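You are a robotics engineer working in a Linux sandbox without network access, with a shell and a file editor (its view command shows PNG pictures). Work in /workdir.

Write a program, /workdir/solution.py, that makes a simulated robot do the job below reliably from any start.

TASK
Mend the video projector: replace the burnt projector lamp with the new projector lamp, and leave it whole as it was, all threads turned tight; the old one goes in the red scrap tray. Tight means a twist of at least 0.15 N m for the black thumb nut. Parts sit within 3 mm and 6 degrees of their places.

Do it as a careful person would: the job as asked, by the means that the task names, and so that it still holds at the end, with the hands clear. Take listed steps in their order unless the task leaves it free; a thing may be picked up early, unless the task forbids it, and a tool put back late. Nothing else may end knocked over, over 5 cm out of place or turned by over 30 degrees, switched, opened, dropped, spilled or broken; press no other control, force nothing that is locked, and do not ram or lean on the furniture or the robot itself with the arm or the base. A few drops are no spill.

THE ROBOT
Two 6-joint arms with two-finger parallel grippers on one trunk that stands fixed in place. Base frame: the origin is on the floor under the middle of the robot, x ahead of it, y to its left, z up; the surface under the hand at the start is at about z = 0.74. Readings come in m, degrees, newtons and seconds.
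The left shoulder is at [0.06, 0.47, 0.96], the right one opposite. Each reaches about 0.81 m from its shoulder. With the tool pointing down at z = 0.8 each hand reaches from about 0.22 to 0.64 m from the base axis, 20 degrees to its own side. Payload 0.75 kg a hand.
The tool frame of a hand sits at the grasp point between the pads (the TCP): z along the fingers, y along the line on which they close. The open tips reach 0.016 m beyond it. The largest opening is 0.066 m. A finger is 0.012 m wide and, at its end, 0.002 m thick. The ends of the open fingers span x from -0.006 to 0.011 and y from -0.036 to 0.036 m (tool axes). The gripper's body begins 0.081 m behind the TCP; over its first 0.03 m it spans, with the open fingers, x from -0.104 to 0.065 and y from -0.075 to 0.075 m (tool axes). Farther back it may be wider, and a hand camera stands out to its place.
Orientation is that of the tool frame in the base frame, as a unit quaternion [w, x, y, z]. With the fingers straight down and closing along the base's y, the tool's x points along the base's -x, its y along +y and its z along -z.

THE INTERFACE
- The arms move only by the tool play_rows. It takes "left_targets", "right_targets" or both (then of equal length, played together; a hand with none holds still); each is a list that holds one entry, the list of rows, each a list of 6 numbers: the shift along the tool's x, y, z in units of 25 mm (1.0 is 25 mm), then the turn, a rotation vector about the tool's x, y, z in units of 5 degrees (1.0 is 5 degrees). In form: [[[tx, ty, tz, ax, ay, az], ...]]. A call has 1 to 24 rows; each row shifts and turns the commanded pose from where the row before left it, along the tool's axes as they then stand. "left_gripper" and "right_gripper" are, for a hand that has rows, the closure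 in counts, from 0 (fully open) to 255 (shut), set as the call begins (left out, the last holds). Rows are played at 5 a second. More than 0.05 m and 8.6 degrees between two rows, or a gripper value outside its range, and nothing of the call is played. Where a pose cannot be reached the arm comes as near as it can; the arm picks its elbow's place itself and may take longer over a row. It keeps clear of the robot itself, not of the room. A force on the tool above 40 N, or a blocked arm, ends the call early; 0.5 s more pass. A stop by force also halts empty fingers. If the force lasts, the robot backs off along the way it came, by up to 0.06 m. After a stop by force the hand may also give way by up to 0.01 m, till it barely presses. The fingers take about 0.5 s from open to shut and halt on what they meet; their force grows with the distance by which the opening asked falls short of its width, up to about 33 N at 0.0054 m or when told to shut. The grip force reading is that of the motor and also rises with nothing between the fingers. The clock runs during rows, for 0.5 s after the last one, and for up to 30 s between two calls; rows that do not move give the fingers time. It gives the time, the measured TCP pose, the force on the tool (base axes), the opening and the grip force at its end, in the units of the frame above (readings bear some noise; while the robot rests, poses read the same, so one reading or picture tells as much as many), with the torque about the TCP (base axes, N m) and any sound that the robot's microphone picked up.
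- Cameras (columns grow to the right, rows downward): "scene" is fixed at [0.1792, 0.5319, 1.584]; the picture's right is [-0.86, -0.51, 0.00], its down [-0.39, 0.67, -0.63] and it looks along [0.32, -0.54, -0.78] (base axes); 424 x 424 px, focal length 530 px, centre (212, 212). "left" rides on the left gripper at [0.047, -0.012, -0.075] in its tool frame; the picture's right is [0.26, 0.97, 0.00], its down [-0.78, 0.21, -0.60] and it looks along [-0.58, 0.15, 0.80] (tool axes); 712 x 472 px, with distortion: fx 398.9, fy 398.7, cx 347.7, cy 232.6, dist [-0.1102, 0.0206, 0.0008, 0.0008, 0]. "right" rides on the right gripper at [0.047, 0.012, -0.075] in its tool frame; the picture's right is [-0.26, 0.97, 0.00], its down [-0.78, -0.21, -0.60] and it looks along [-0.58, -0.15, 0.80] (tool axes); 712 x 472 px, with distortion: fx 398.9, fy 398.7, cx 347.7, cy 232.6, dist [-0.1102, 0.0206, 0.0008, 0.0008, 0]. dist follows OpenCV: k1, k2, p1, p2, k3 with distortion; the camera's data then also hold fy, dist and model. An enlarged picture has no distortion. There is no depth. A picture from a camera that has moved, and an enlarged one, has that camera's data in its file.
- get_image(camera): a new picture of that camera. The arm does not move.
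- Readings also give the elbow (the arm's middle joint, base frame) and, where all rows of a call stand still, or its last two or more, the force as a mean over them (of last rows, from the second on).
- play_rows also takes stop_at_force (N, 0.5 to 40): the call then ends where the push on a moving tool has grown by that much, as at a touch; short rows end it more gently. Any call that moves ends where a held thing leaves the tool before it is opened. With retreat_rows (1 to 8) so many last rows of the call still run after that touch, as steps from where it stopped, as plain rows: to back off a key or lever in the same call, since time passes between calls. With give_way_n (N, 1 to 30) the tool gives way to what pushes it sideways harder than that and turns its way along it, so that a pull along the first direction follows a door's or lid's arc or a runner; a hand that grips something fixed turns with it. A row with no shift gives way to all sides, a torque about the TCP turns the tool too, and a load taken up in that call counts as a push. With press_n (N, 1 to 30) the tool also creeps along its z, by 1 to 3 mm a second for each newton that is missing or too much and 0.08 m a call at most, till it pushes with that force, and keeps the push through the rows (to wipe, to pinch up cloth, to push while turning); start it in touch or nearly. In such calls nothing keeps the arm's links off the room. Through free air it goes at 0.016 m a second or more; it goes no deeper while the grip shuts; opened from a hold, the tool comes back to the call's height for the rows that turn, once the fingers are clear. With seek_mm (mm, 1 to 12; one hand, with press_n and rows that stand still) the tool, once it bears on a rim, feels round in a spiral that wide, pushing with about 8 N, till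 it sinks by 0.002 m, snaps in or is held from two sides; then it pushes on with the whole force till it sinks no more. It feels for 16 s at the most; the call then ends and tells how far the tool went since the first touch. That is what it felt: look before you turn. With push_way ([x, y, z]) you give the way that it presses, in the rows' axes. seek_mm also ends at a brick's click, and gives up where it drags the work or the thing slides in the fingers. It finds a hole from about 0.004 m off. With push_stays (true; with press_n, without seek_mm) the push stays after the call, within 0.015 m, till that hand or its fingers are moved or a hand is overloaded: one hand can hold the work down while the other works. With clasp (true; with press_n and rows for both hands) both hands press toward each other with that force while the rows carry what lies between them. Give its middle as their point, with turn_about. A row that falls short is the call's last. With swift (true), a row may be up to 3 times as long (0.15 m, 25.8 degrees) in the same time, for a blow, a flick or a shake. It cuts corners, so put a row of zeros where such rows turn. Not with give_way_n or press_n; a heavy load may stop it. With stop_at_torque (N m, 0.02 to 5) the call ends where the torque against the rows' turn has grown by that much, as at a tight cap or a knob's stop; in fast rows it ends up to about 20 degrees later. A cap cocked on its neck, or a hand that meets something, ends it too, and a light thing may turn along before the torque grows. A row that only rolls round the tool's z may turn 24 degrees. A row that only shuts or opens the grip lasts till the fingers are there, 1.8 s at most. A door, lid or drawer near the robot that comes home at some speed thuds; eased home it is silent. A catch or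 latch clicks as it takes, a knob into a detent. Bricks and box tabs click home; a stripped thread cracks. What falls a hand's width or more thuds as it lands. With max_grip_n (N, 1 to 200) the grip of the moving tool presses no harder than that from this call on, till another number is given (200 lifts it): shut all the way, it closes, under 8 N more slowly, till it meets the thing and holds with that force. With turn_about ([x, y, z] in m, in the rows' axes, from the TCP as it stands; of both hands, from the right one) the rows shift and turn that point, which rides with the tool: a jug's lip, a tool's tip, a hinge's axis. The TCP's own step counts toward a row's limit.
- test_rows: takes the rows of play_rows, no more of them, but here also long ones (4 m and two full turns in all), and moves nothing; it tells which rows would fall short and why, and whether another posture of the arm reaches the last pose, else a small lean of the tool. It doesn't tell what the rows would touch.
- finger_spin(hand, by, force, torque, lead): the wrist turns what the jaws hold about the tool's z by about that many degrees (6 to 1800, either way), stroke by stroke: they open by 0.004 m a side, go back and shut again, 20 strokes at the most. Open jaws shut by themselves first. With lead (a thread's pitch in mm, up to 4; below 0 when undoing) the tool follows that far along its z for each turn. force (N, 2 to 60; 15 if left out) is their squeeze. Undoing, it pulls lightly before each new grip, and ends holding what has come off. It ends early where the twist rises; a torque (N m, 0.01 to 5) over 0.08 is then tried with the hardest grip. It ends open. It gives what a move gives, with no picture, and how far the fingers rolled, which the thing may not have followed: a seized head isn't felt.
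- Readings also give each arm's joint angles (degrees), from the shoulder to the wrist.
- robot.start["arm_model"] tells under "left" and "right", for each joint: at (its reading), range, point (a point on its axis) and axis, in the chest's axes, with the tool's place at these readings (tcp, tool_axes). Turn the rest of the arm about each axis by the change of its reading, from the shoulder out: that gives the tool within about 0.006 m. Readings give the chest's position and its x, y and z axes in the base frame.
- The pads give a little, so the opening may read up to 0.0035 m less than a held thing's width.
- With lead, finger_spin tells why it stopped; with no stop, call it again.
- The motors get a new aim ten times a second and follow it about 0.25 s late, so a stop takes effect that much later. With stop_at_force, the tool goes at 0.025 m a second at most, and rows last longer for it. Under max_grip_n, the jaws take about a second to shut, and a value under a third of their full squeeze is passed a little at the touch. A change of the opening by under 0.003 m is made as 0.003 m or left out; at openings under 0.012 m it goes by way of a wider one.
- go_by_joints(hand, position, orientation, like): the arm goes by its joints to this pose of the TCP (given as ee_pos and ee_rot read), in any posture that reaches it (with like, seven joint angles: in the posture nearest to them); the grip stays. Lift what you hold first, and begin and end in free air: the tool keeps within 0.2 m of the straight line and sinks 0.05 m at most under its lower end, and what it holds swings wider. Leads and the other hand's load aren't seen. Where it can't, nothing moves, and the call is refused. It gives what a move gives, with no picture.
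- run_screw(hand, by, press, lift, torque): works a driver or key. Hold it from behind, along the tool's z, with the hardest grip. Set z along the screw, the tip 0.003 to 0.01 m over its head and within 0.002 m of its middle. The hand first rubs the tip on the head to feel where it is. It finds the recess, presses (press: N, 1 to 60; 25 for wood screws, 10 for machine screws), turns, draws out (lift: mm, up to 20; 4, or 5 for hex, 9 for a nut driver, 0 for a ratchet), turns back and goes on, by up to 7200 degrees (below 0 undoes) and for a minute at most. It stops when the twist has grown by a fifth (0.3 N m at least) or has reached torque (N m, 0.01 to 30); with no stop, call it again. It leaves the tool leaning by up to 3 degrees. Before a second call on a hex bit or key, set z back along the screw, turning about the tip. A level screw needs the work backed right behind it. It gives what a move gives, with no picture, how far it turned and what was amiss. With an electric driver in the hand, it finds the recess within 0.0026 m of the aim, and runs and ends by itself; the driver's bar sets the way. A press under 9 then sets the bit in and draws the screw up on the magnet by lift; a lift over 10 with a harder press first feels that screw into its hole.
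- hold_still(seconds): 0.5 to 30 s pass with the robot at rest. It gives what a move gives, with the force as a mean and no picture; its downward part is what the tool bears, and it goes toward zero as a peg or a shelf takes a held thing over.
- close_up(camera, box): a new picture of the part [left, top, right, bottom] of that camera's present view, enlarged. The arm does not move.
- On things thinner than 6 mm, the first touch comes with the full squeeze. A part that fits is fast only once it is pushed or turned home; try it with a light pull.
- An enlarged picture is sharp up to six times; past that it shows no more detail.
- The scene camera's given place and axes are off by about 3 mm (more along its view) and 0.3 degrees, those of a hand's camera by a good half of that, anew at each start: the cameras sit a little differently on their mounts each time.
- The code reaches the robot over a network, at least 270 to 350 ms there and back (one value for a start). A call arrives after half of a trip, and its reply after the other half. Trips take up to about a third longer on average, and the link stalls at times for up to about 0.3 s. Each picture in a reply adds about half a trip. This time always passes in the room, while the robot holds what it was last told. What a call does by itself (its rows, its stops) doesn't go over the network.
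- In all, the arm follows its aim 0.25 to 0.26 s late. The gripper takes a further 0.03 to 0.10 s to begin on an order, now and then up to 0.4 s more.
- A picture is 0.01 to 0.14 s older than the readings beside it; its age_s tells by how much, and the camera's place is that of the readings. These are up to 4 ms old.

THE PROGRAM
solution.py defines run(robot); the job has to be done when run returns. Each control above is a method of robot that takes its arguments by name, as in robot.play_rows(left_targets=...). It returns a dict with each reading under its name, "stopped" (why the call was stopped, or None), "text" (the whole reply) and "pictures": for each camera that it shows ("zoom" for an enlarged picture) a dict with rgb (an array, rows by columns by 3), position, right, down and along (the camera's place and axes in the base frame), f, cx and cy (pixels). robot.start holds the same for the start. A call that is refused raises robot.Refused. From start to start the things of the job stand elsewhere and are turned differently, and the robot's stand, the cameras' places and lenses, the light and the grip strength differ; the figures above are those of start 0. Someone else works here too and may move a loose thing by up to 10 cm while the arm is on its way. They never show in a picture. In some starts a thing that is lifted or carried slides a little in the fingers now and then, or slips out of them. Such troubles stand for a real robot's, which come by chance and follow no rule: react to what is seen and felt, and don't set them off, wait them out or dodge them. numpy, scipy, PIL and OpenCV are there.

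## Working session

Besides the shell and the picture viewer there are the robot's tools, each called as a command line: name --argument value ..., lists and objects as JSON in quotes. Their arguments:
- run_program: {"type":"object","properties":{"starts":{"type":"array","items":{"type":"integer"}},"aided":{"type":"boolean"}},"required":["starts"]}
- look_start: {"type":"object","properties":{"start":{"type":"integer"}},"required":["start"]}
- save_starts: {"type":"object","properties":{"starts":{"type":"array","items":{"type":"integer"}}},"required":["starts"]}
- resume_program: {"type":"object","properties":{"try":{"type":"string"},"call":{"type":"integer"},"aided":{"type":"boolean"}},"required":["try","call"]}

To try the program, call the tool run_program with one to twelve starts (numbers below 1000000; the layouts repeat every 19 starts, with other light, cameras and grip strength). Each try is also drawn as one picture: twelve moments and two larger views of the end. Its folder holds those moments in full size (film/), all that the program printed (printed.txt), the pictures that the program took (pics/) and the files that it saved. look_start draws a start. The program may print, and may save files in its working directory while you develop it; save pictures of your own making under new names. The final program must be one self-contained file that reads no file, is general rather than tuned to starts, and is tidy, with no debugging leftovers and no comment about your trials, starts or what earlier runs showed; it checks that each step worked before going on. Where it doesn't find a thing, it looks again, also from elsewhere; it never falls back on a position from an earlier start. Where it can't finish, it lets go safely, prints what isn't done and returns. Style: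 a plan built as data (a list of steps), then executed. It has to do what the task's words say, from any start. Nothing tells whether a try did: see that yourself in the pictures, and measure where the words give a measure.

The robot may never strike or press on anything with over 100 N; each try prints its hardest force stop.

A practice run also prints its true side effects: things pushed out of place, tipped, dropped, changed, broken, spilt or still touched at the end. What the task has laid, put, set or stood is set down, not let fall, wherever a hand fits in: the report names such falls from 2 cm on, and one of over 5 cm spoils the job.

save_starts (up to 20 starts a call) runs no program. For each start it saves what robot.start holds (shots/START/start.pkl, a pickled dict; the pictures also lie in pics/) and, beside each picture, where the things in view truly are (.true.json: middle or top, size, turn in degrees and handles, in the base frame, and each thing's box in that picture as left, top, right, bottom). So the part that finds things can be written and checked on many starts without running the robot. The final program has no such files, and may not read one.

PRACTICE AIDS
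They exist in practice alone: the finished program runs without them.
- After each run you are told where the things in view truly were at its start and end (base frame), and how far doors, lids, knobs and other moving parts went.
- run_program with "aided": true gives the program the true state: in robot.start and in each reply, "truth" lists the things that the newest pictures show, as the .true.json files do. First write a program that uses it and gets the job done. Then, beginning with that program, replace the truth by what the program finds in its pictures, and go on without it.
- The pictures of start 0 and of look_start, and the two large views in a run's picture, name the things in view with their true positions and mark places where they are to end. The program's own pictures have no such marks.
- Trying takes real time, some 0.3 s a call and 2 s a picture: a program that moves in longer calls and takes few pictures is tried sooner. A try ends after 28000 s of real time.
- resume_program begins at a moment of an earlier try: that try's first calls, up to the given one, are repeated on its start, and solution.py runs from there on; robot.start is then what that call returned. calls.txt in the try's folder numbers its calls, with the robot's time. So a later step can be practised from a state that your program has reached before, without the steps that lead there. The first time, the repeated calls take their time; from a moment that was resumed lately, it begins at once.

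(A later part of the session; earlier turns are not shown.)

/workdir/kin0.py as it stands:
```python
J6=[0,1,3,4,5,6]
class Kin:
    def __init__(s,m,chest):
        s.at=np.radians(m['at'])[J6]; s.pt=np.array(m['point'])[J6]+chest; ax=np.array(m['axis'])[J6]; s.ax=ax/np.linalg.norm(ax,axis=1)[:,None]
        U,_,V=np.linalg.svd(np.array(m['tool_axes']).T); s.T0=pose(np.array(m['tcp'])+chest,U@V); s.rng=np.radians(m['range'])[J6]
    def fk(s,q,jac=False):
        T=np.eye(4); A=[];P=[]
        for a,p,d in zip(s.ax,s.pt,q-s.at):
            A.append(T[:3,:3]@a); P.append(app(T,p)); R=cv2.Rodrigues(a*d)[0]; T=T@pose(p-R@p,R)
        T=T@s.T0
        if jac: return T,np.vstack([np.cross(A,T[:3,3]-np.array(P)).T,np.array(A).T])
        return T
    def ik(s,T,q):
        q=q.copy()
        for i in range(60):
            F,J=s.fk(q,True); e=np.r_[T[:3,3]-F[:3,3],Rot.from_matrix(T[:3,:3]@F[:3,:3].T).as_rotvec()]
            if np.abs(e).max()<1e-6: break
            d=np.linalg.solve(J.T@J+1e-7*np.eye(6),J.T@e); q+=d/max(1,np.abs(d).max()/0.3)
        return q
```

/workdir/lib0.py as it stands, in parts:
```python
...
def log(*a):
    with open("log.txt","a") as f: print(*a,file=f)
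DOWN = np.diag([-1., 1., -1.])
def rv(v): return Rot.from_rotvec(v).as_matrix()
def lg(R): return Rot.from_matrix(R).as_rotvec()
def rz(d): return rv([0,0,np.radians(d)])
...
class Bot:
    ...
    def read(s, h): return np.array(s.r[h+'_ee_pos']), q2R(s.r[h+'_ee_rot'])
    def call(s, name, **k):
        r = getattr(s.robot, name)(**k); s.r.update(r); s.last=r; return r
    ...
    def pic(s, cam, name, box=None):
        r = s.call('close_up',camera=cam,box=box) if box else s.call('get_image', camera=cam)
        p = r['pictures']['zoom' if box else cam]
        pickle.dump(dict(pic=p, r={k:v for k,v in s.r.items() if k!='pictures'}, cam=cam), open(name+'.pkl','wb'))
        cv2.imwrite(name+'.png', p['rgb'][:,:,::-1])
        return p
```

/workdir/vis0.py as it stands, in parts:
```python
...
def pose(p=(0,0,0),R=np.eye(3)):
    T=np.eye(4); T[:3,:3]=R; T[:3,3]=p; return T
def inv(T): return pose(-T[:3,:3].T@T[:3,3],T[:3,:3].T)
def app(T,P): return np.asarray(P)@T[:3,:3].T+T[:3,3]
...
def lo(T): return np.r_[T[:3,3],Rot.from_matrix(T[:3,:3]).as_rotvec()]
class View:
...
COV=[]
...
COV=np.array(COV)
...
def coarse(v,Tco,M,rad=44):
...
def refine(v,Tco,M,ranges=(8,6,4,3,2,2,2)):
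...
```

View /workdir/start0/pics/000_scene.png

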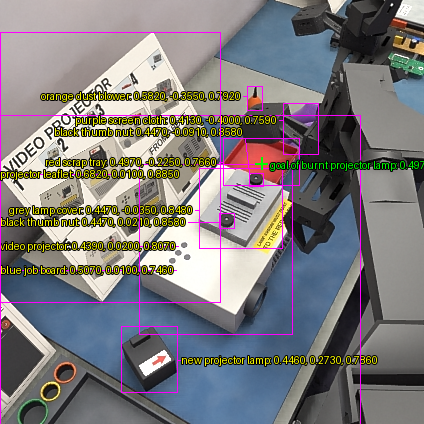

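View /workdir/runs/010_start3/film.png

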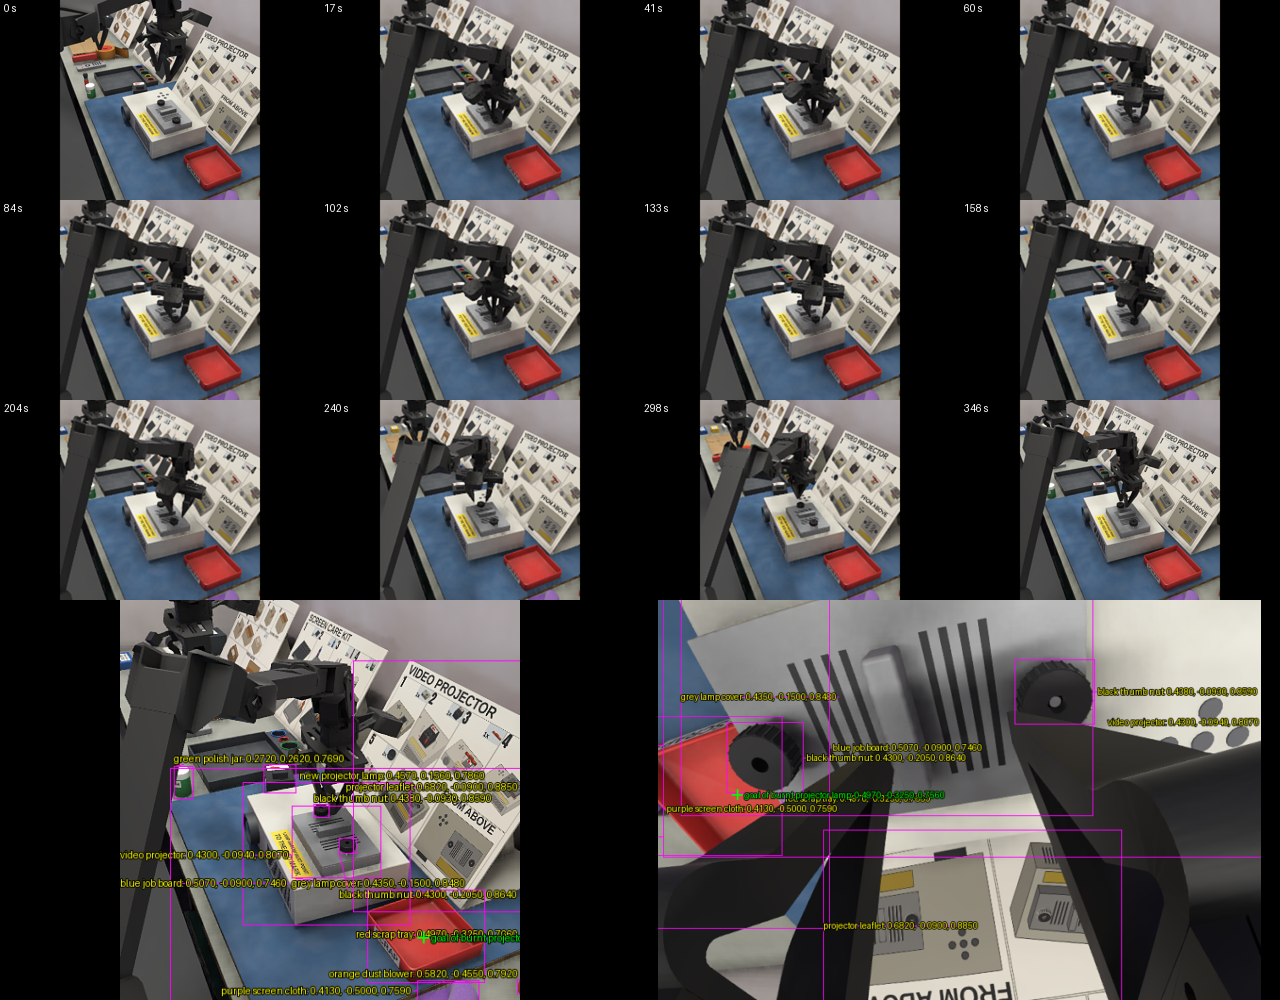

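```bash
cd /workdir && cat shots/0/pics/000_scene.true.json | head -c 5000; echo; cat runs/010_start3/log.txt | cut -c1-220 | head -70; head -20 runs/010_start3/calls.txt | cut -c1-200
```

```text
{"time_s": 0.0, "things": [{"name": "new projector lamp", "centre": [0.446, 0.273, 0.786], "size": [0.058, 0.07, 0.067], "yaw": 65.0, "tilt": 0, "foot_top_z": [0.752, 0.819], "box": [121, 326, 177, 392]}, {"name": "grey lamp cover", "centre": [0.447, -0.035, 0.848], "size": [0.144, 0.096, 0.036], "yaw": -90.0, "tilt": 0, "foot_top_z": [0.83, 0.866], "box": [199, 168, 282, 248]}, {"name": "black thumb nut", "centre": [0.447, 0.021, 0.858], "size": [0.025, 0.025, 0.014], "yaw": -90.0, "tilt": 0, "foot_top_z": [0.851, 0.865], "box": [219, 213, 234, 228]}, {"name": "black thumb nut", "centre": [0.447, -0.091, 0.858], "size": [0.025, 0.025, 0.014], "yaw": -90.0, "tilt": 0, "foot_top_z": [0.851, 0.865], "box": [249, 173, 263, 186]}, {"name": "red scrap tray", "top": [0.497, -0.225, 0.756], "size": [0.116, 0.116], "yaw": 90.0}, {"name": "video projector", "centre": [0.439, 0.02, 0.807], "size": [0.28, 0.206, 0.111], "yaw": -90.0, "tilt": 0, "foot_top_z": [0.752, 0.863], "box": [139, 164, 292, 334]}, {"name": "blue screen spray", "centre": [0.272, -0.34, 0.795], "size": [0.032, 0.032, 0.11], "yaw": -90.0, "tilt": 0, "foot_top_z": [0.74, 0.85]}, {"name": "red scrap tray", "centre": [0.497, -0.225, 0.766], "size": [0.125, 0.125, 0.028], "yaw": -90.0, "tilt": 0, "foot_top_z": [0.752, 0.78], "box": [223, 138, 299, 185]}, {"name": "yellow swab tube", "centre": [0.268, -0.398, 0.78], "size": [0.023, 0.023, 0.08], "yaw": -90.0, "tilt": 0, "foot_top_z": [0.74, 0.82]}, {"name": "green polish jar", "centre": [0.272, 0.362, 0.769], "size": [0.038, 0.038, 0.058], "yaw": -90.0, "tilt": 0, "foot_top_z":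 [0.74, 0.798]}, {"name": "blue job board", "centre": [0.507, 0.01, 0.746], "size": [0.62, 0.55, 0.012], "yaw": -90.0, "tilt": 0, "foot_top_z": [0.74, 0.752], "box": [0, 115, 360, 424]}, {"name": "purple screen cloth", "centre": [0.413, -0.4, 0.759], "corners": [[0.345, -0.31, 0.759], [0.369, -0.469, 0.742], [0.506, -0.425, 0.752], [0.483, -0.309, 0.747]], "top_z": 0.798, "own_corners": [[0.345, -0.31, 0.759], [0.418, -0.392, 0.741], [0.466, -0.446, 0.741], [0.441, -0.297, 0.74]], "lies_open": 0.24, "box": [283, 103, 318, 154]}, {"name": "red screen brush", "centre": [0.268, 0.422, 0.785], "size": [0.021, 0.021, 0.09], "yaw": -90.0, "tilt": 0, "foot_top_z": [0.74, 0.83]}, {"name": "orange dust blower", "centre": [0.582, -0.355, 0.792], "size": [0.034, 0.034, 0.104], "yaw": -90.0, "tilt": 0, "foot_top_z": [0.74, 0.844], "box": [247, 86, 262, 110]}, {"name": "projector leaflet", "centre": [0.682, 0.01, 0.885], "size": [0.42, 0.193, 0.265], "yaw": -90.0, "tilt": 0, "foot_top_z": [0.752, 1.017], "box": [0, 32, 220, 302]}]}
go t=2.2 [ 0.443  -0.1908  0.9111] F [-5.7, -3.5, -0.5] M [-0.06, 0.03, -0.05] w 0.0381 g 0.1 q6 32.8 []
settle [-1.2 -3.4 -6. ] [-0.1  0.5 -0.3]
settle [ 0.2 -0.7  0.1] [-0.1  0.2  0.1]
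go t=10.1 [ 0.4474 -0.1907  0.8699] F [0.9, 1.2, 2.5] M [-0.03, 0.07, -0.07] w 0.0381 g 0.1 q6 158.4 []
undo0 t=15.9 [ 0.4464 -0.1915  0.87  ] F [1.4, 3.2, 1.6] M [-0.15, -0.18, -0.08] w 0.0222 g 24.7 q6 -161.1 []
back t=20.9 [ 0.4459 -0.1926  0.867 ] F [-1.2, 0.0, 0.4] M [0.01, -0.09, 0.06] w 0.0332 g 0.1 q6 157.3 []
undo1 t=27.9 [ 0.444  -0.1922  0.8702] F [0.3, 0.6, 0.1] M [-0.13, -0.14, -0.09] w 0.0224 g 21.7 q6 -161.1 []
back t=33.0 [ 0.4473 -0.1904  0.8692] F [2.8, 3.2, -0.2] M [0.02, 0.02, 0.08] w 0.0334 g 0.1 q6 157.7 []
undo2 t=39.9 [ 0.445  -0.192   0.8707] F [2.9, 3.3, -1.6] M [-0.14, -0.04, -0.08] w 0.0222 g 22.2 q6 -161.2 []
back t=44.9 [ 0.4461 -0.1919  0.8709] F [1.9, 1.2, -0.5] M [-0.04, 0.05, 0.09] w 0.0332 g 0.1 q6 157.2 []
undo3 t=51.8 [ 0.4458 -0.1918  0.8731] F [1.6, 1.7, -2.2] M [-0.11, -0.17, -0.09] w 0.0222 g 22.1 q6 -161.2 []
back t=56.8 [ 0.4456 -0.1918  0.8735] F [-2.0, 0.1, -1.4] M [-0.01, -0.05, 0.06] w 0.0332 g 0.0 q6 157.3 []
undo4 t=63.8 [ 0.4472 -0.1915  0.8766] F [-3.4, -0.3, -5.7] M [0.0, -0.16, -0.08] w 0.0222 g 22.6 q6 -161.0 []
back t=68.9 [ 0.4484 -0.1909  0.877 ] F [-1.2, -0.9, -0.1] M [0.0, -0.02, 0.02] w 0.0332 g 0.1 q6 157.5 []
undo5 t=75.7 [ 0.4485 -0.1913  0.8771] F [0.7, 1.8, -6.2] M [-0.11, 0.03, -0.07] w 0.0222 g 22.1 q6 -160.9 []
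back t=80.8 [ 0.4485 -0.1919  0.8758] F [2.3, -0.2, 0.6] M [-0.02, 0.03, 0.06] w 0.0332 g 0.1 q6 157.5 []
undo6 t=87.9 [ 0.4474 -0.1919  0.8763] F [1.5, 1.6, -2.0] M [0.02, -0.09, -0.06] w 0.0222 g 22.4 q6 -160.7 []
back t=92.9 [ 0.4463 -0.1916  0.8757] F [-0.6, 0.0, 0.5] M [0.01, -0.03, 0.05] w 0.0332 g 0.1 q6 157.8 []
undo7 t=99.8 [ 0.4466 -0.1915  0.8781] F [1.6, 0.8, -0.1] M [-0.04, 0.03, -0.03] w 0.0224 g 22.4 q6 -160.6 []
back t=105.3 [ 0.4481 -0.19    0.878 ] F [4.0, 2.7, 0.8] M [-0.09, 0.05, 0.06] w 0.0334 g 0.0 q6 157.6 []
undo8 t=112.3 [ 0.4474 -0.1915  0.8782] F [4.3, 3.9, -2.0] M [-0.02, -0.01, -0.05] w 0.0224 g 22.9 q6 -160.8 []
back t=117.3 [ 0.4463 -0.1921  0.876 ] F [1.1, 0.3, -0.4] M [0.04, -0.01, 0.05] w 0.0334 g 0.0 q6 157.9 []
undo9 t=124.4 [ 0.4458 -0.1918  0.8802] F [1.6, 2.1, -2.5] M [0.02, -0.11, -0.04] w 0.0224 g 21.8 q6 -160.6 []
pull t=126.5 [ 0.4436 -0.1932  0.8831] F [-1.1, 0.6, -3.8] M [0.06, 0.0, -0.07] w 0.0224 g 21.8 q6 -160.9 []
back t=132.7 [ 0.4477 -0.1897  0.8822] F [2.3, 1.4, 0.1] M [0.01, 0.05, 0.04] w 0.0334 g 0.1 q6 157.9 []
STOP stopped in row 7 (right hand): the held thing left the tool; the commanded pose is now the measured one
undo10 t=138.7 [ 0.4317 -0.1821  0.8802] F [-4.9, -2.4, -0.3] M [0.09, -0.04, 0.01] w 0.0 g 10.5 q6 43.9 ['stopped in row 7 (right hand): the held thing left the tool; the commanded pose is now the measured one']
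back t=142.2 [ 0.4371 -0.1692  0.8816] F [11.2, 11.2, 0.4] M [0.09, 0.09, 0.45] w 0.0339 g 0.1 q6 174.1 []
undo11 t=149.4 [ 0.4188 -0.1896  0.8818] F [-10.5, 1.7, 5.6] M [-0.05, 0.11, -0.03] w 0.0 g 6.7 q6 -146.5 []
back t=154.4 [ 0.4372 -0.2045  0.8779] F [0.6, -0.6, 1.1] M [0.03, 0.06, 0.04] w 0.0341 g 0.0 q6 172.1 []
undo12 t=162.0 [ 0.449  -0.1909  0.8814] F [1.3, 3.6, -0.7] M [0.05, -0.03, -0.11] w 0.0 g 4.8 q6 -146.3 []
back t=167.0 [ 0.4633 -0.2136  0.8788] F [4.3, -3.2, 1.3] M [-0.05, 0.04, 0.05] w 0.0332 g 0.1 q6 172.2 []
undo13 t=174.3 [ 0.4417 -0.1716  0.8856] F [0.0, 0.3, 0.2] M [0.04, 0.09, -0.07] w 0.0 g 25.8 q6 -143.0 []
back t=179.3 [ 0.4408 -0.1682  0.8842] F [0.7, 1.6, 0.5] M [-0.02, -0.07, 0.13] w 0.0341 g 0.1 q6 174.5 []
undo14 t=186.4 [ 0.4414 -0.2001  0.8772] F [0.6, -0.2, -2.8] M [-0.06, -0.06, -0.08] w 0.0222 g 22.6 q6 -145.4 []
back t=191.4 [ 0.4412 -0.1965  0.8776] F [2.0, -0.1, -1.2] M [-0.03, 0.03, 0.08] w 0.0332 g 0.0 q6 173.1 []
undo15 t=198.7 [ 0.4469 -0.1918  0.8903] F [-1.6, -0.6, -1.3] M [-0.03, 0.01, -0.05] w 0.0 g 5.0 q6 -145.4 []
back t=203.7 [ 0.4491 -0.1899  0.8899] F [0.1, 0.3, 1.1] M [-0.05, 0.0, 0.09] w 0.0341 g 0.0 q6 173.2 []
go t=212.0 [ 0.3333 -0.2692  0.9073] F [4.6, 2.3, -0.8] M [0.0, 0.02, 0.1] w 0.0341 g 0.0 q6 46.7 []
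settle [ 39.8 -32.2  -0.9] [ 0.1 -1.7 16.8]
settle [14.7  7.1  1. ] [ 0.3 -0.8 -0.7]
go t=219.3 [ 0.3649 -0.3062  0.7666] F [-7.0, -1.1, 7.9] M [-0.11, -0.03, 0.01] w 0.0341 g 0.2 q6 21.6 []
go t=222.9 [ 0.366  -0.3075  0.8105] F [-0.6, -0.5, -2.9] M [0.01, -0.05, 0.08] w 0.0372 g 0.1 q6 21.9 []
go t=224.6 [ 0.371  -0.3059  0.9189] F [-0.6, 0.3, -2.5] M [0.08, -0.01, 0.05] w 0.0372 g 0.0 q6 23.0 []
go t=227.1 [ 0.5086 -0.1191  0.8977] F [-9.1, -7.4, -1.3] M [0.02, 0.01, 0.06] w 0.0372 g 0.0 q6 35.3 []
settle [-63.9  37.9  10.1] [ 0.5 -0.5  0.4]
settle [-11.4 -15.4  11.4] [ 1.2 -0.7 -0.3]
settle [ 1.3 -2.8 -2.7] [-0.1  0.6 -0.2]
settle [ 3.3 -3.  -2.9] [-0.2  0.1 -0.1]
go t=240.0 [ 0.4436 -0.0776  0.8749] F [3.2, 3.6, 1.0] M [-0.02, 0.04, -0.02] w 0.0372 g 0.1 q6 166.8 []
STOP stopped in row 5 (right hand): the held thing left the tool; the commanded pose is now the measured one
undo0 t=246.1 [ 0.4373 -0.0746  0.876 ] F [0.1, 0.5, 0.3] M [-0.03, 0.04, 0.04] w 0.0 g 0.1 q6 81.4 ['stopped in row 5 (right hand): the held thing left the tool; the commanded pose is now the measured one']
back t=249.8 [ 0.4437 -0.0764  0.8743] F [0.9, -2.0, -0.1] M [0.13, -0.11, 0.2] w 0.0343 g 1.3 q6 174.5 []
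STOP stopped in row 7 (right hand): the held thing left the tool; the commanded pose is now the measured one
undo1 t=255.2 [ 0.4325 -0.0736  0.8719] F [-0.1, 3.7, 1.5] M [-0.07, 0.04, -0.02] w 0.0 g 0.6 q6 50.4 ['stopped in row 7 (right hand): the held thing left the tool; the commanded pose is now the measured one']
back t=258.5 [ 0.4366 -0.0634  0.8728] F [12.2, 13.4, -0.6] M [-0.01, 0.08, 0.5] w 0.0341 g 0.3 q6 174.0 []
undo2 t=265.8 [ 0.419  -0.0818  0.8706] F [-7.8, -1.8, 2.3] M [0.05, 0.03, -0.15] w 0.0 g 23.0 q6 -145.5 []
back t=270.9 [ 0.4362 -0.0934  0.869 ] F [-7.0, -6.8, -0.6] M [0.06, -0.05, 0.05] w 0.0341 g 0.0 q6 172.8 []
undo3 t=278.3 [ 0.4522 -0.0829  0.8767] F [-0.1, -0.1, -0.3] M [-0.04, -0.02, -0.09] w 0.0 g 0.0 q6 -146.2 []
pull t=280.4 [ 0.451  -0.0841  0.8788] F [-4.5, -2.8, -3.6] M [0.07, -0.13, -0.05] w 0.0 g 0.1 q6 -146.3 []
back t=286.8 [ 0.4681 -0.0993  0.8719] F [1.5, -4.8, 1.0] M [-0.02, -0.09, 0.05] w 0.0334 g 0.0 q6 172.7 []
undo4 t=294.1 [ 0.444  -0.0592  0.878 ] F [0.2, -0.2, 0.1] M [0.0, 0.03, -0.08] w 0.0 g 5.4 q6 -143.0 []
pull t=296.2 [ 0.4429 -0.0602  0.881 ] F [-5.0, -3.9, -1.8] M [0.05, -0.07, -0.07] w 0.0 g 5.6 q6 -143.3 []
back t=302.9 [ 0.4431 -0.058   0.8743] F [-2.2, -2.0, 0.1] M [0.01, -0.08, 0.19] w 0.0341 g 0.1 q6 174.5 []
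undo5 t=310.1 [ 0.4341 -0.0759  0.8721] F [7.7, 7.0, -1.0] M [-0.06, 0.0, -0.01] w 0.0 g 6.1 q6 -144.2 []
pull t=312.2 [ 0.4329 -0.0786  0.8758] F [-0.4, 0.1, -3.3] M [0.0, -0.07, -0.09] w 0.0 g 6.8 q6 -144.7 []
go t=320.7 [ 0.2215 -0.2152  0.9347] F [3.3, 4.5, -0.3] M [0.0, 0.02, 0.04] w 0.0 g 6.8 q6 60.4 []
settle [ 94.6 -86.  -21.3] [-2.  -0.5  8.9]
settle [47.2 28.9  4.8] [-0.  -0.9 -0.3]
go t=330.2 [ 0.3004 -0.3243  0.7666] F [-17.1, -6.0, 24.2] M [0.0, 0.0, -0.06] w 0.0 g 6.5 q6 23.0 []
1 2.2 s play_rows
2 4.3 s play_rows
3 6.4 s play_rows
4 8.4 s play_rows
5 10.1 s play_rows
6 12.0 s play_rows
7 15.9 s play_rows
8 17.2 s play_rows
9 20.9 s play_rows
10 22.0 s play_rows
11 23.9 s play_rows
12 27.9 s play_rows
13 29.2 s play_rows
14 33.0 s play_rows
15 34.1 s play_rows
16 36.0 s play_rows
17 39.9 s play_rows
18 41.2 s play_rows
19 44.9 s play_rows
20 46.0 s play_rows
```

```bash
cd /workdir && cat > arm0.py <<'EOF'
class Arm:
    def __init__(s,b,h):
        s.b=b; s.h=h; s.K=Kin(b.robot.start['arm_model'][h],np.array([0,0,0.96])); s.Tc=s.T()
        s.off=np.zeros(6); s.RE=np.eye(3); s.DP=np.zeros(3)
        s.M=inv(s.T())@View(b.robot.start['pictures'][h]).T
    def T(s): return pose(*s.b.read(s.h))
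    def q(s): return s.K.ik(s.T(),np.radians(s.b.r[s.h+'_joint angles'])[J6])
    def q6(s): return s.b.r[s.h+'_joint angles'][6]
    def w(s): return s.b.r[s.h+'_grip_width']
    def toread(s,T): return pose(T[:3,3]-s.DP,s.RE.T@T[:3,:3])
    def true(s): T=s.T(); return pose(T[:3,3]+s.DP,s.RE@T[:3,:3])
    def aim(s,Tt): T=s.toread(Tt); return pose(T[:3,3]+s.off[:3],rv(s.off[3:])@T[:3,:3])
    def learn(s,Tt,g=1.0):
        T=s.true(); s.err=np.r_[Tt[:3,3]-T[:3,3],lg(Tt[:3,:3]@T[:3,:3].T)]; s.off+=g*s.err
    def play(s,Ts,grip=None,**k):
        if grip is not None: k[s.h+'_gripper']=grip
        for i in range(0,len(Ts),24):
            rows=[]; Tc=s.Tc
            for T in Ts[i:i+24]:
                d=lo(inv(Tc)@T); rows.append([*(d[:3]/0.025),*(np.degrees(d[3:])/5)]); Tc=T
            r=s.b.call('play_rows',**{s.h+'_targets':[np.round(rows,6).tolist()]},**k); s.Tc=Tc
            if 'now the measured' in r['text']: s.Tc=s.T()
            if r['stopped']: log('STOP',r['stopped']); break
        return r
    def line(s,T0,T1,step=0.03,ang=7):
        w=lg(T0[:3,:3].T@T1[:3,:3]); d=T1[:3,3]-T0[:3,3]; n=max(1,int(np.ceil(max(np.linalg.norm(d)/step,np.degrees(np.linalg.norm(w))/ang))))
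        return [pose(T0[:3,3]+d*(i+1)/n,T0[:3,:3]@rv(w*(i+1)/n)) for i in range(n)]
    def go(s,Tt,step=0.03,**k):
        r=s.play(s.line(s.Tc,s.aim(Tt),step),**k); s.learn(Tt,0); s.st('go'); return r
    def by(s,d,step=0.03,**k): return s.play(s.line(s.Tc,pose(d)@s.Tc,step),**k)
    def settle(s,Tt,tol=0.0008,n=4,**k):
        for i in range(n):
            T=s.aim(Tt); U=pose([0,0,0.014])@T
            s.play(s.line(s.Tc,U)+[U]+s.line(U,T,0.004),**k); s.learn(Tt)
            log('settle',np.round(s.err[:3]*1e3,1),np.round(np.degrees(s.err[3:]),1))
            if np.linalg.norm(s.err[:3])<tol: break
    def roll(s,deg,shift=(0,0,0),grip=None,pre=0,rate=23.9,**k):
        n=int(np.ceil(abs(deg)/rate)); T0=pose(shift)@s.Tc
        return s.play([T0]*pre+[T0@pose(R=rz(deg*i/n)) for i in range(1,n+1)],grip=grip,**k)
    def grip(s,c,n=3,**k): return s.play([s.Tc]*n,grip=c,**k)
    def st(s,tag=''):
        r=s.b.r; h=s.h; T=s.true(); log(tag,f"t={r['time_s']:.1f}",np.round(T[:3,3],4),np.round(np.degrees(T[:2,2]),1),'F',r[h+'_force'],'M',r[h+'_moment'],'w',r[h+'_grip_width'],'g',r[h+'_grasp_force'],'q6',r[h+'_joint angles'][6],[l for l in s.b.last['text'].split('\n') if not l.startswith(('left','right','chest','time','taken'))][:3])
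    def sight(s,Tobj,M,name):
        v=View(s.b.pic(s.h,name)); Tco=inv(s.true()@s.M)@Tobj
        Tco,fr,res=refine(v,coarse(v,Tco,M),M); T=Tobj@inv(Tco)@inv(s.M); R=s.T()
        log('sight',name,round(fr,2),round(res,2),'DP',np.round((T[:3,3]-R[:3,3])*1e3,1),'RE',np.round(np.degrees(lg(T[:3,:3]@R[:3,:3].T)),2))
        if fr>0.4: s.RE=T[:3,:3]@R[:3,:3].T; s.DP=T[:3,3]-R[:3,3]
        return s.DP.copy(),T[:3,:3]
def truth(b,name):
    return [t for t in b.r.get('truth',[]) if name in t['name']]
def ckpt(b,arms,name):
    pickle.dump(dict(t=b.r['time_s'],arms={h:{k:v for k,v in A.__dict__.items() if k not in('b','K')}|{'K':A.K.__dict__} for h,A in arms.items()}),open(f'ck_{name}.pkl','wb')); log('CKPT',name,b.r['time_s'])
def restore(b,blob):
    import base64
    d=pickle.loads(base64.b64decode(blob)); out={}
    for h,a in d['arms'].items():
        A=Arm.__new__(Arm); A.__dict__.update(a); A.b=b; K=Kin.__new__(Kin); K.__dict__.update(a['K']); A.K=K; out[h]=A
    return out
EOF
cat > e2.py <<'EOF'
def lean(A,N,z,reach=0.585):
    sh=np.array([0.06,0.47 if A.h=='left' else -0.47]); d=np.array(N)-sh; r=np.linalg.norm(d); d/=r
    for a in range(0,25):
        R=rv(np.radians(a)*np.array([d[1],-d[0],0]))
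        T=A.toread(pose([*N,z],R@DOWN)); W=app(T,[0,0,-0.2])
        if np.linalg.norm(W-[*sh,0.96])<0.598: break
    log('lean',a); return R
def undo(b,A,N,C,tag,mina=0):
    h=A.h; L=lean(A,N,0.88)
    A.go(pose([*N,0.92],L@DOWN),grip=0); A.settle(pose([*N,0.905],L@DOWN),0.002,2)
    A.sight(C,COV,tag+'s0'); L=lean(A,N,0.88); q0=A.q6(); S=[]
    for i,q in enumerate((q0-70,q0+70,165)):
        A.roll(q-A.q6()); S.append(A.sight(C,COV,f'{tag}s{i+1}'))
    X=np.vstack([np.c_[np.eye(3),R[:,:2]] for _,R in S]); sol=np.linalg.lstsq(X,np.concatenate([d for d,_ in S]),rcond=None)[0]
    log('calib',sol*1e3); A.M[:2,3]+=sol[3:]; A.DP=sol[:3]; log(A.M[:3,3])
    R=A.true()[:3,:3]; yaw=np.degrees(lg((L@DOWN).T@R))[2]; R=L@DOWN@rz(yaw); ax=R[:,2]
    P=np.r_[N,0.858]-ax*0.0115
    A.settle(pose(P+[0,0,0.015],R),grip=110); A.go(pose(P,R),step=0.004)
    rate=23.9; kw={}
    for i in range(22):
        if i==1:
            try: A.roll(-60,rate=60,swift=True); A.roll(60,rate=60,swift=True); rate=65; kw=dict(swift=True); log('swift ok')
            except b.robot.Refused as e: log('refused',e)
        r=A.roll(-165-A.q6(),grip=255,pre=5,max_grip_n=25,rate=rate,**kw); A.st(f'undo{i}'); z0=A.true()[2,3]
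        if r['stopped'] or A.w()<0.018: return False
        if i>=7:
            A.by([0,0,0.009],0.003); A.st('pull')
            if A.true()[2,3]-z0>0.0045: break
            A.by([0,0,-0.009],0.005)
        if i%2==0 or i>9: b.pic(h,f'{tag}{i}'); log([t['centre'] for t in truth(b,'nut')])
        P[2]+=0.0007
        A.roll(165-A.q6(),grip=120,pre=2,rate=rate,**kw); e=P-A.true()[:3,3]; A.st('back')
        if np.linalg.norm(e)>0.001: A.by(e*0.7)
    A.by([0,0,0.006],0.003); b.pic(h,tag+'held'); log([t['centre'] for t in truth(b,'nut')])
    A.by([0,0,0.025]); A.roll(q0-A.q6()); b.pic(h,tag+'held2'); return True
def put(b,A,P,R,grip=110):
    A.go(pose([*P[:2],A.true()[2,3]],R)); A.settle(pose([*P[:2],P[2]+0.015],R),0.002,2); A.go(pose([*P[:2],P[2]-0.002],R),0.004); A.grip(grip); A.go(pose([*P[:2],P[2]+0.05],R)); b.pic(A.h,'put'+A.h); A.go(pose([*P[:2],0.93],R))
def run(robot):
    b=Bot(robot); arms={h:Arm(b,h) for h in ('left','right')}
    c=truth(b,'cover')[0]['centre']; C=pose([*c[:2],0.851]); A=arms['right']
    if not undo(b,A,[c[0],c[1]-0.056],C,'n'): return
    put(b,A,[c[0]-0.18,c[1]-0.13,0.771],DOWN); ckpt(b,arms,'n')
    if c[1]>-0.06: A.go(pose([0.3,-0.25,1.0],DOWN)); A=arms['left']
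    if not undo(b,A,[c[0],c[1]+0.056],C,'m'): return
    put(b,A,[c[0]-0.18,c[1]+(0.2 if A.h=='left' else -0.07),0.771],DOWN); ckpt(b,arms,'m')
EOF
cat lib0.py vis0.py kin0.py arm0.py e2.py > solution.py; python -c "import solution"
```

```text
(no output)
```

run_program --starts '[3,8]' --aided true

```text
start 3: the program ran to its end; ended at 297 s after 120 calls; force stops 0; side effects: none; picture: runs/011_start3/film.png
truly, at the start (base frame, m): new projector lamp middle [0.457, 0.156, 0.786], turned -14.0 degrees; grey lamp cover middle [0.447, -0.135, 0.848], turned -90.0 degrees; black thumb nut middle [0.447, -0.079, 0.858], turned -90.0 degrees; black thumb nut middle [0.447, -0.191, 0.858], turned -90.0 degrees; red scrap tray top [0.497, -0.325, 0.756], turned 90.0 degrees; video projector middle [0.439, -0.08, 0.807], turned -90.0 degrees; red scrap tray middle [0.497, -0.325, 0.766], turned -90.0 degrees; green polish jar middle [0.272, 0.262, 0.769], turned -90.0 degrees; blue screen spray middle [0.272, -0.44, 0.795], turned -90.0 degrees; red screen brush middle [0.268, 0.322, 0.785], turned -90.0 degrees; blue job board middle [0.507, -0.09, 0.746], turned -90.0 degrees; yellow swab tube middle [0.268, -0.498, 0.78], turned -90.0 degrees; purple screen cloth middle [0.413, -0.5, 0.759], its own corners [[0.345, -0.41, 0.759], [0.418, -0.492, 0.741], [0.466, -0.546, 0.741], [0.441, -0.397, 0.74]], 24% lying open; projector leaflet middle [0.682, -0.09, 0.885], turned -90.0 degrees; orange dust blower middle [0.582, -0.455, 0.792], turned -90.0 degrees
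truly, at the end (base frame, m): new projector lamp middle [0.457, 0.156, 0.786], turned -14.0 degrees; grey lamp cover middle [0.447, -0.135, 0.848], turned -90.0 degrees; black thumb nut middle [0.447, -0.079, 0.858], turned -90.0 degrees; black thumb nut middle [0.447, -0.191, 0.864], turned -62.0 degrees; red scrap tray top [0.497, -0.325, 0.756], turned 90.0 degrees; video projector middle [0.439, -0.08, 0.807], turned -90.0 degrees; blue job board middle [0.507, -0.09, 0.746], turned -90.0 degrees; red scrap tray middle [0.497, -0.325, 0.766], turned -90.0 degrees; projector leaflet middle [0.682, -0.09, 0.885], turned -90.0 degrees; orange dust blower middle [0.582, -0.455, 0.792], turned -90.0 degrees; purple screen cloth middle [0.413, -0.5, 0.759], its own corners [[0.345, -0.41, 0.759], [0.418, -0.492, 0.741], [0.466, -0.546, 0.741], [0.441, -0.397, 0.74]], 24% lying open; green polish jar middle [0.272, 0.262, 0.769], turned -90.0 degrees; red screen brush middle [0.268, 0.322, 0.785], turned -90.0 degrees

start 8: the program ran to its end; ended at 130 s after 53 calls; force stops 0; side effects: none; picture: runs/011_start8/film.png
truly, at the start (base frame, m): new projector lamp middle [0.492, 0.266, 0.786], turned -53.0 degrees; grey lamp cover middle [0.447, -0.035, 0.848], turned -90.0 degrees; black thumb nut middle [0.447, 0.021, 0.858], turned -90.0 degrees; black thumb nut middle [0.447, -0.091, 0.858], turned -90.0 degrees; red scrap tray top [0.497, -0.225, 0.756], turned 90.0 degrees; red scrap tray middle [0.497, -0.225, 0.766], turned -90.0 degrees; blue screen spray middle [0.272, -0.34, 0.795], turned -90.0 degrees; video projector middle [0.439, 0.02, 0.807], turned -90.0 degrees; yellow swab tube middle [0.268, -0.398, 0.78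], turned -90.0 degrees; purple screen cloth middle [0.413, -0.4, 0.759], its own corners [[0.345, -0.31, 0.759], [0.418, -0.392, 0.741], [0.466, -0.446, 0.741], [0.441, -0.297, 0.74]], 24% lying open; orange dust blower middle [0.582, -0.355, 0.792], turned -90.0 degrees; blue job board middle [0.507, 0.01, 0.746], turned -90.0 degrees; green polish jar middle [0.272, 0.362, 0.769], turned -90.0 degrees; projector leaflet middle [0.682, 0.01, 0.885], turned -90.0 degrees; red screen brush middle [0.268, 0.422, 0.785], turned -90.0 degrees
truly, at the end (base frame, m): new projector lamp middle [0.492, 0.266, 0.786], turned -53.0 degrees; grey lamp cover middle [0.453, -0.035, 0.848], turned -88.0 degrees; black thumb nut middle [0.451, 0.021, 0.858], turned -88.0 degrees; red scrap tray top [0.497, -0.225, 0.756], turned 90.0 degrees; video projector middle [0.443, 0.02, 0.807], turned -88.0 degrees; blue job board middle [0.507, 0.01, 0.746], turned -90.0 degrees; red scrap tray middle [0.497, -0.225, 0.766], turned -90.0 degrees; projector leaflet middle [0.682, 0.01, 0.885], turned -90.0 degrees; blue screen spray middle [0.272, -0.34, 0.795], turned -90.0 degrees; orange dust blower middle [0.582, -0.355, 0.792], turned -90.0 degrees; purple screen cloth middle [0.413, -0.4, 0.759], its own corners [[0.345, -0.31, 0.759], [0.418, -0.392, 0.741], [0.466, -0.446, 0.741], [0.441, -0.297, 0.74]], 24% lying open; yellow swab tube middle [0.268, -0.398, 0.78], turned -90.0 degrees; green polish jar middle [0.272, 0.362, 0.769], turned -90.0 degrees; red screen brush middle [0.268, 0.422, 0.785], turned -90.0 degrees
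```

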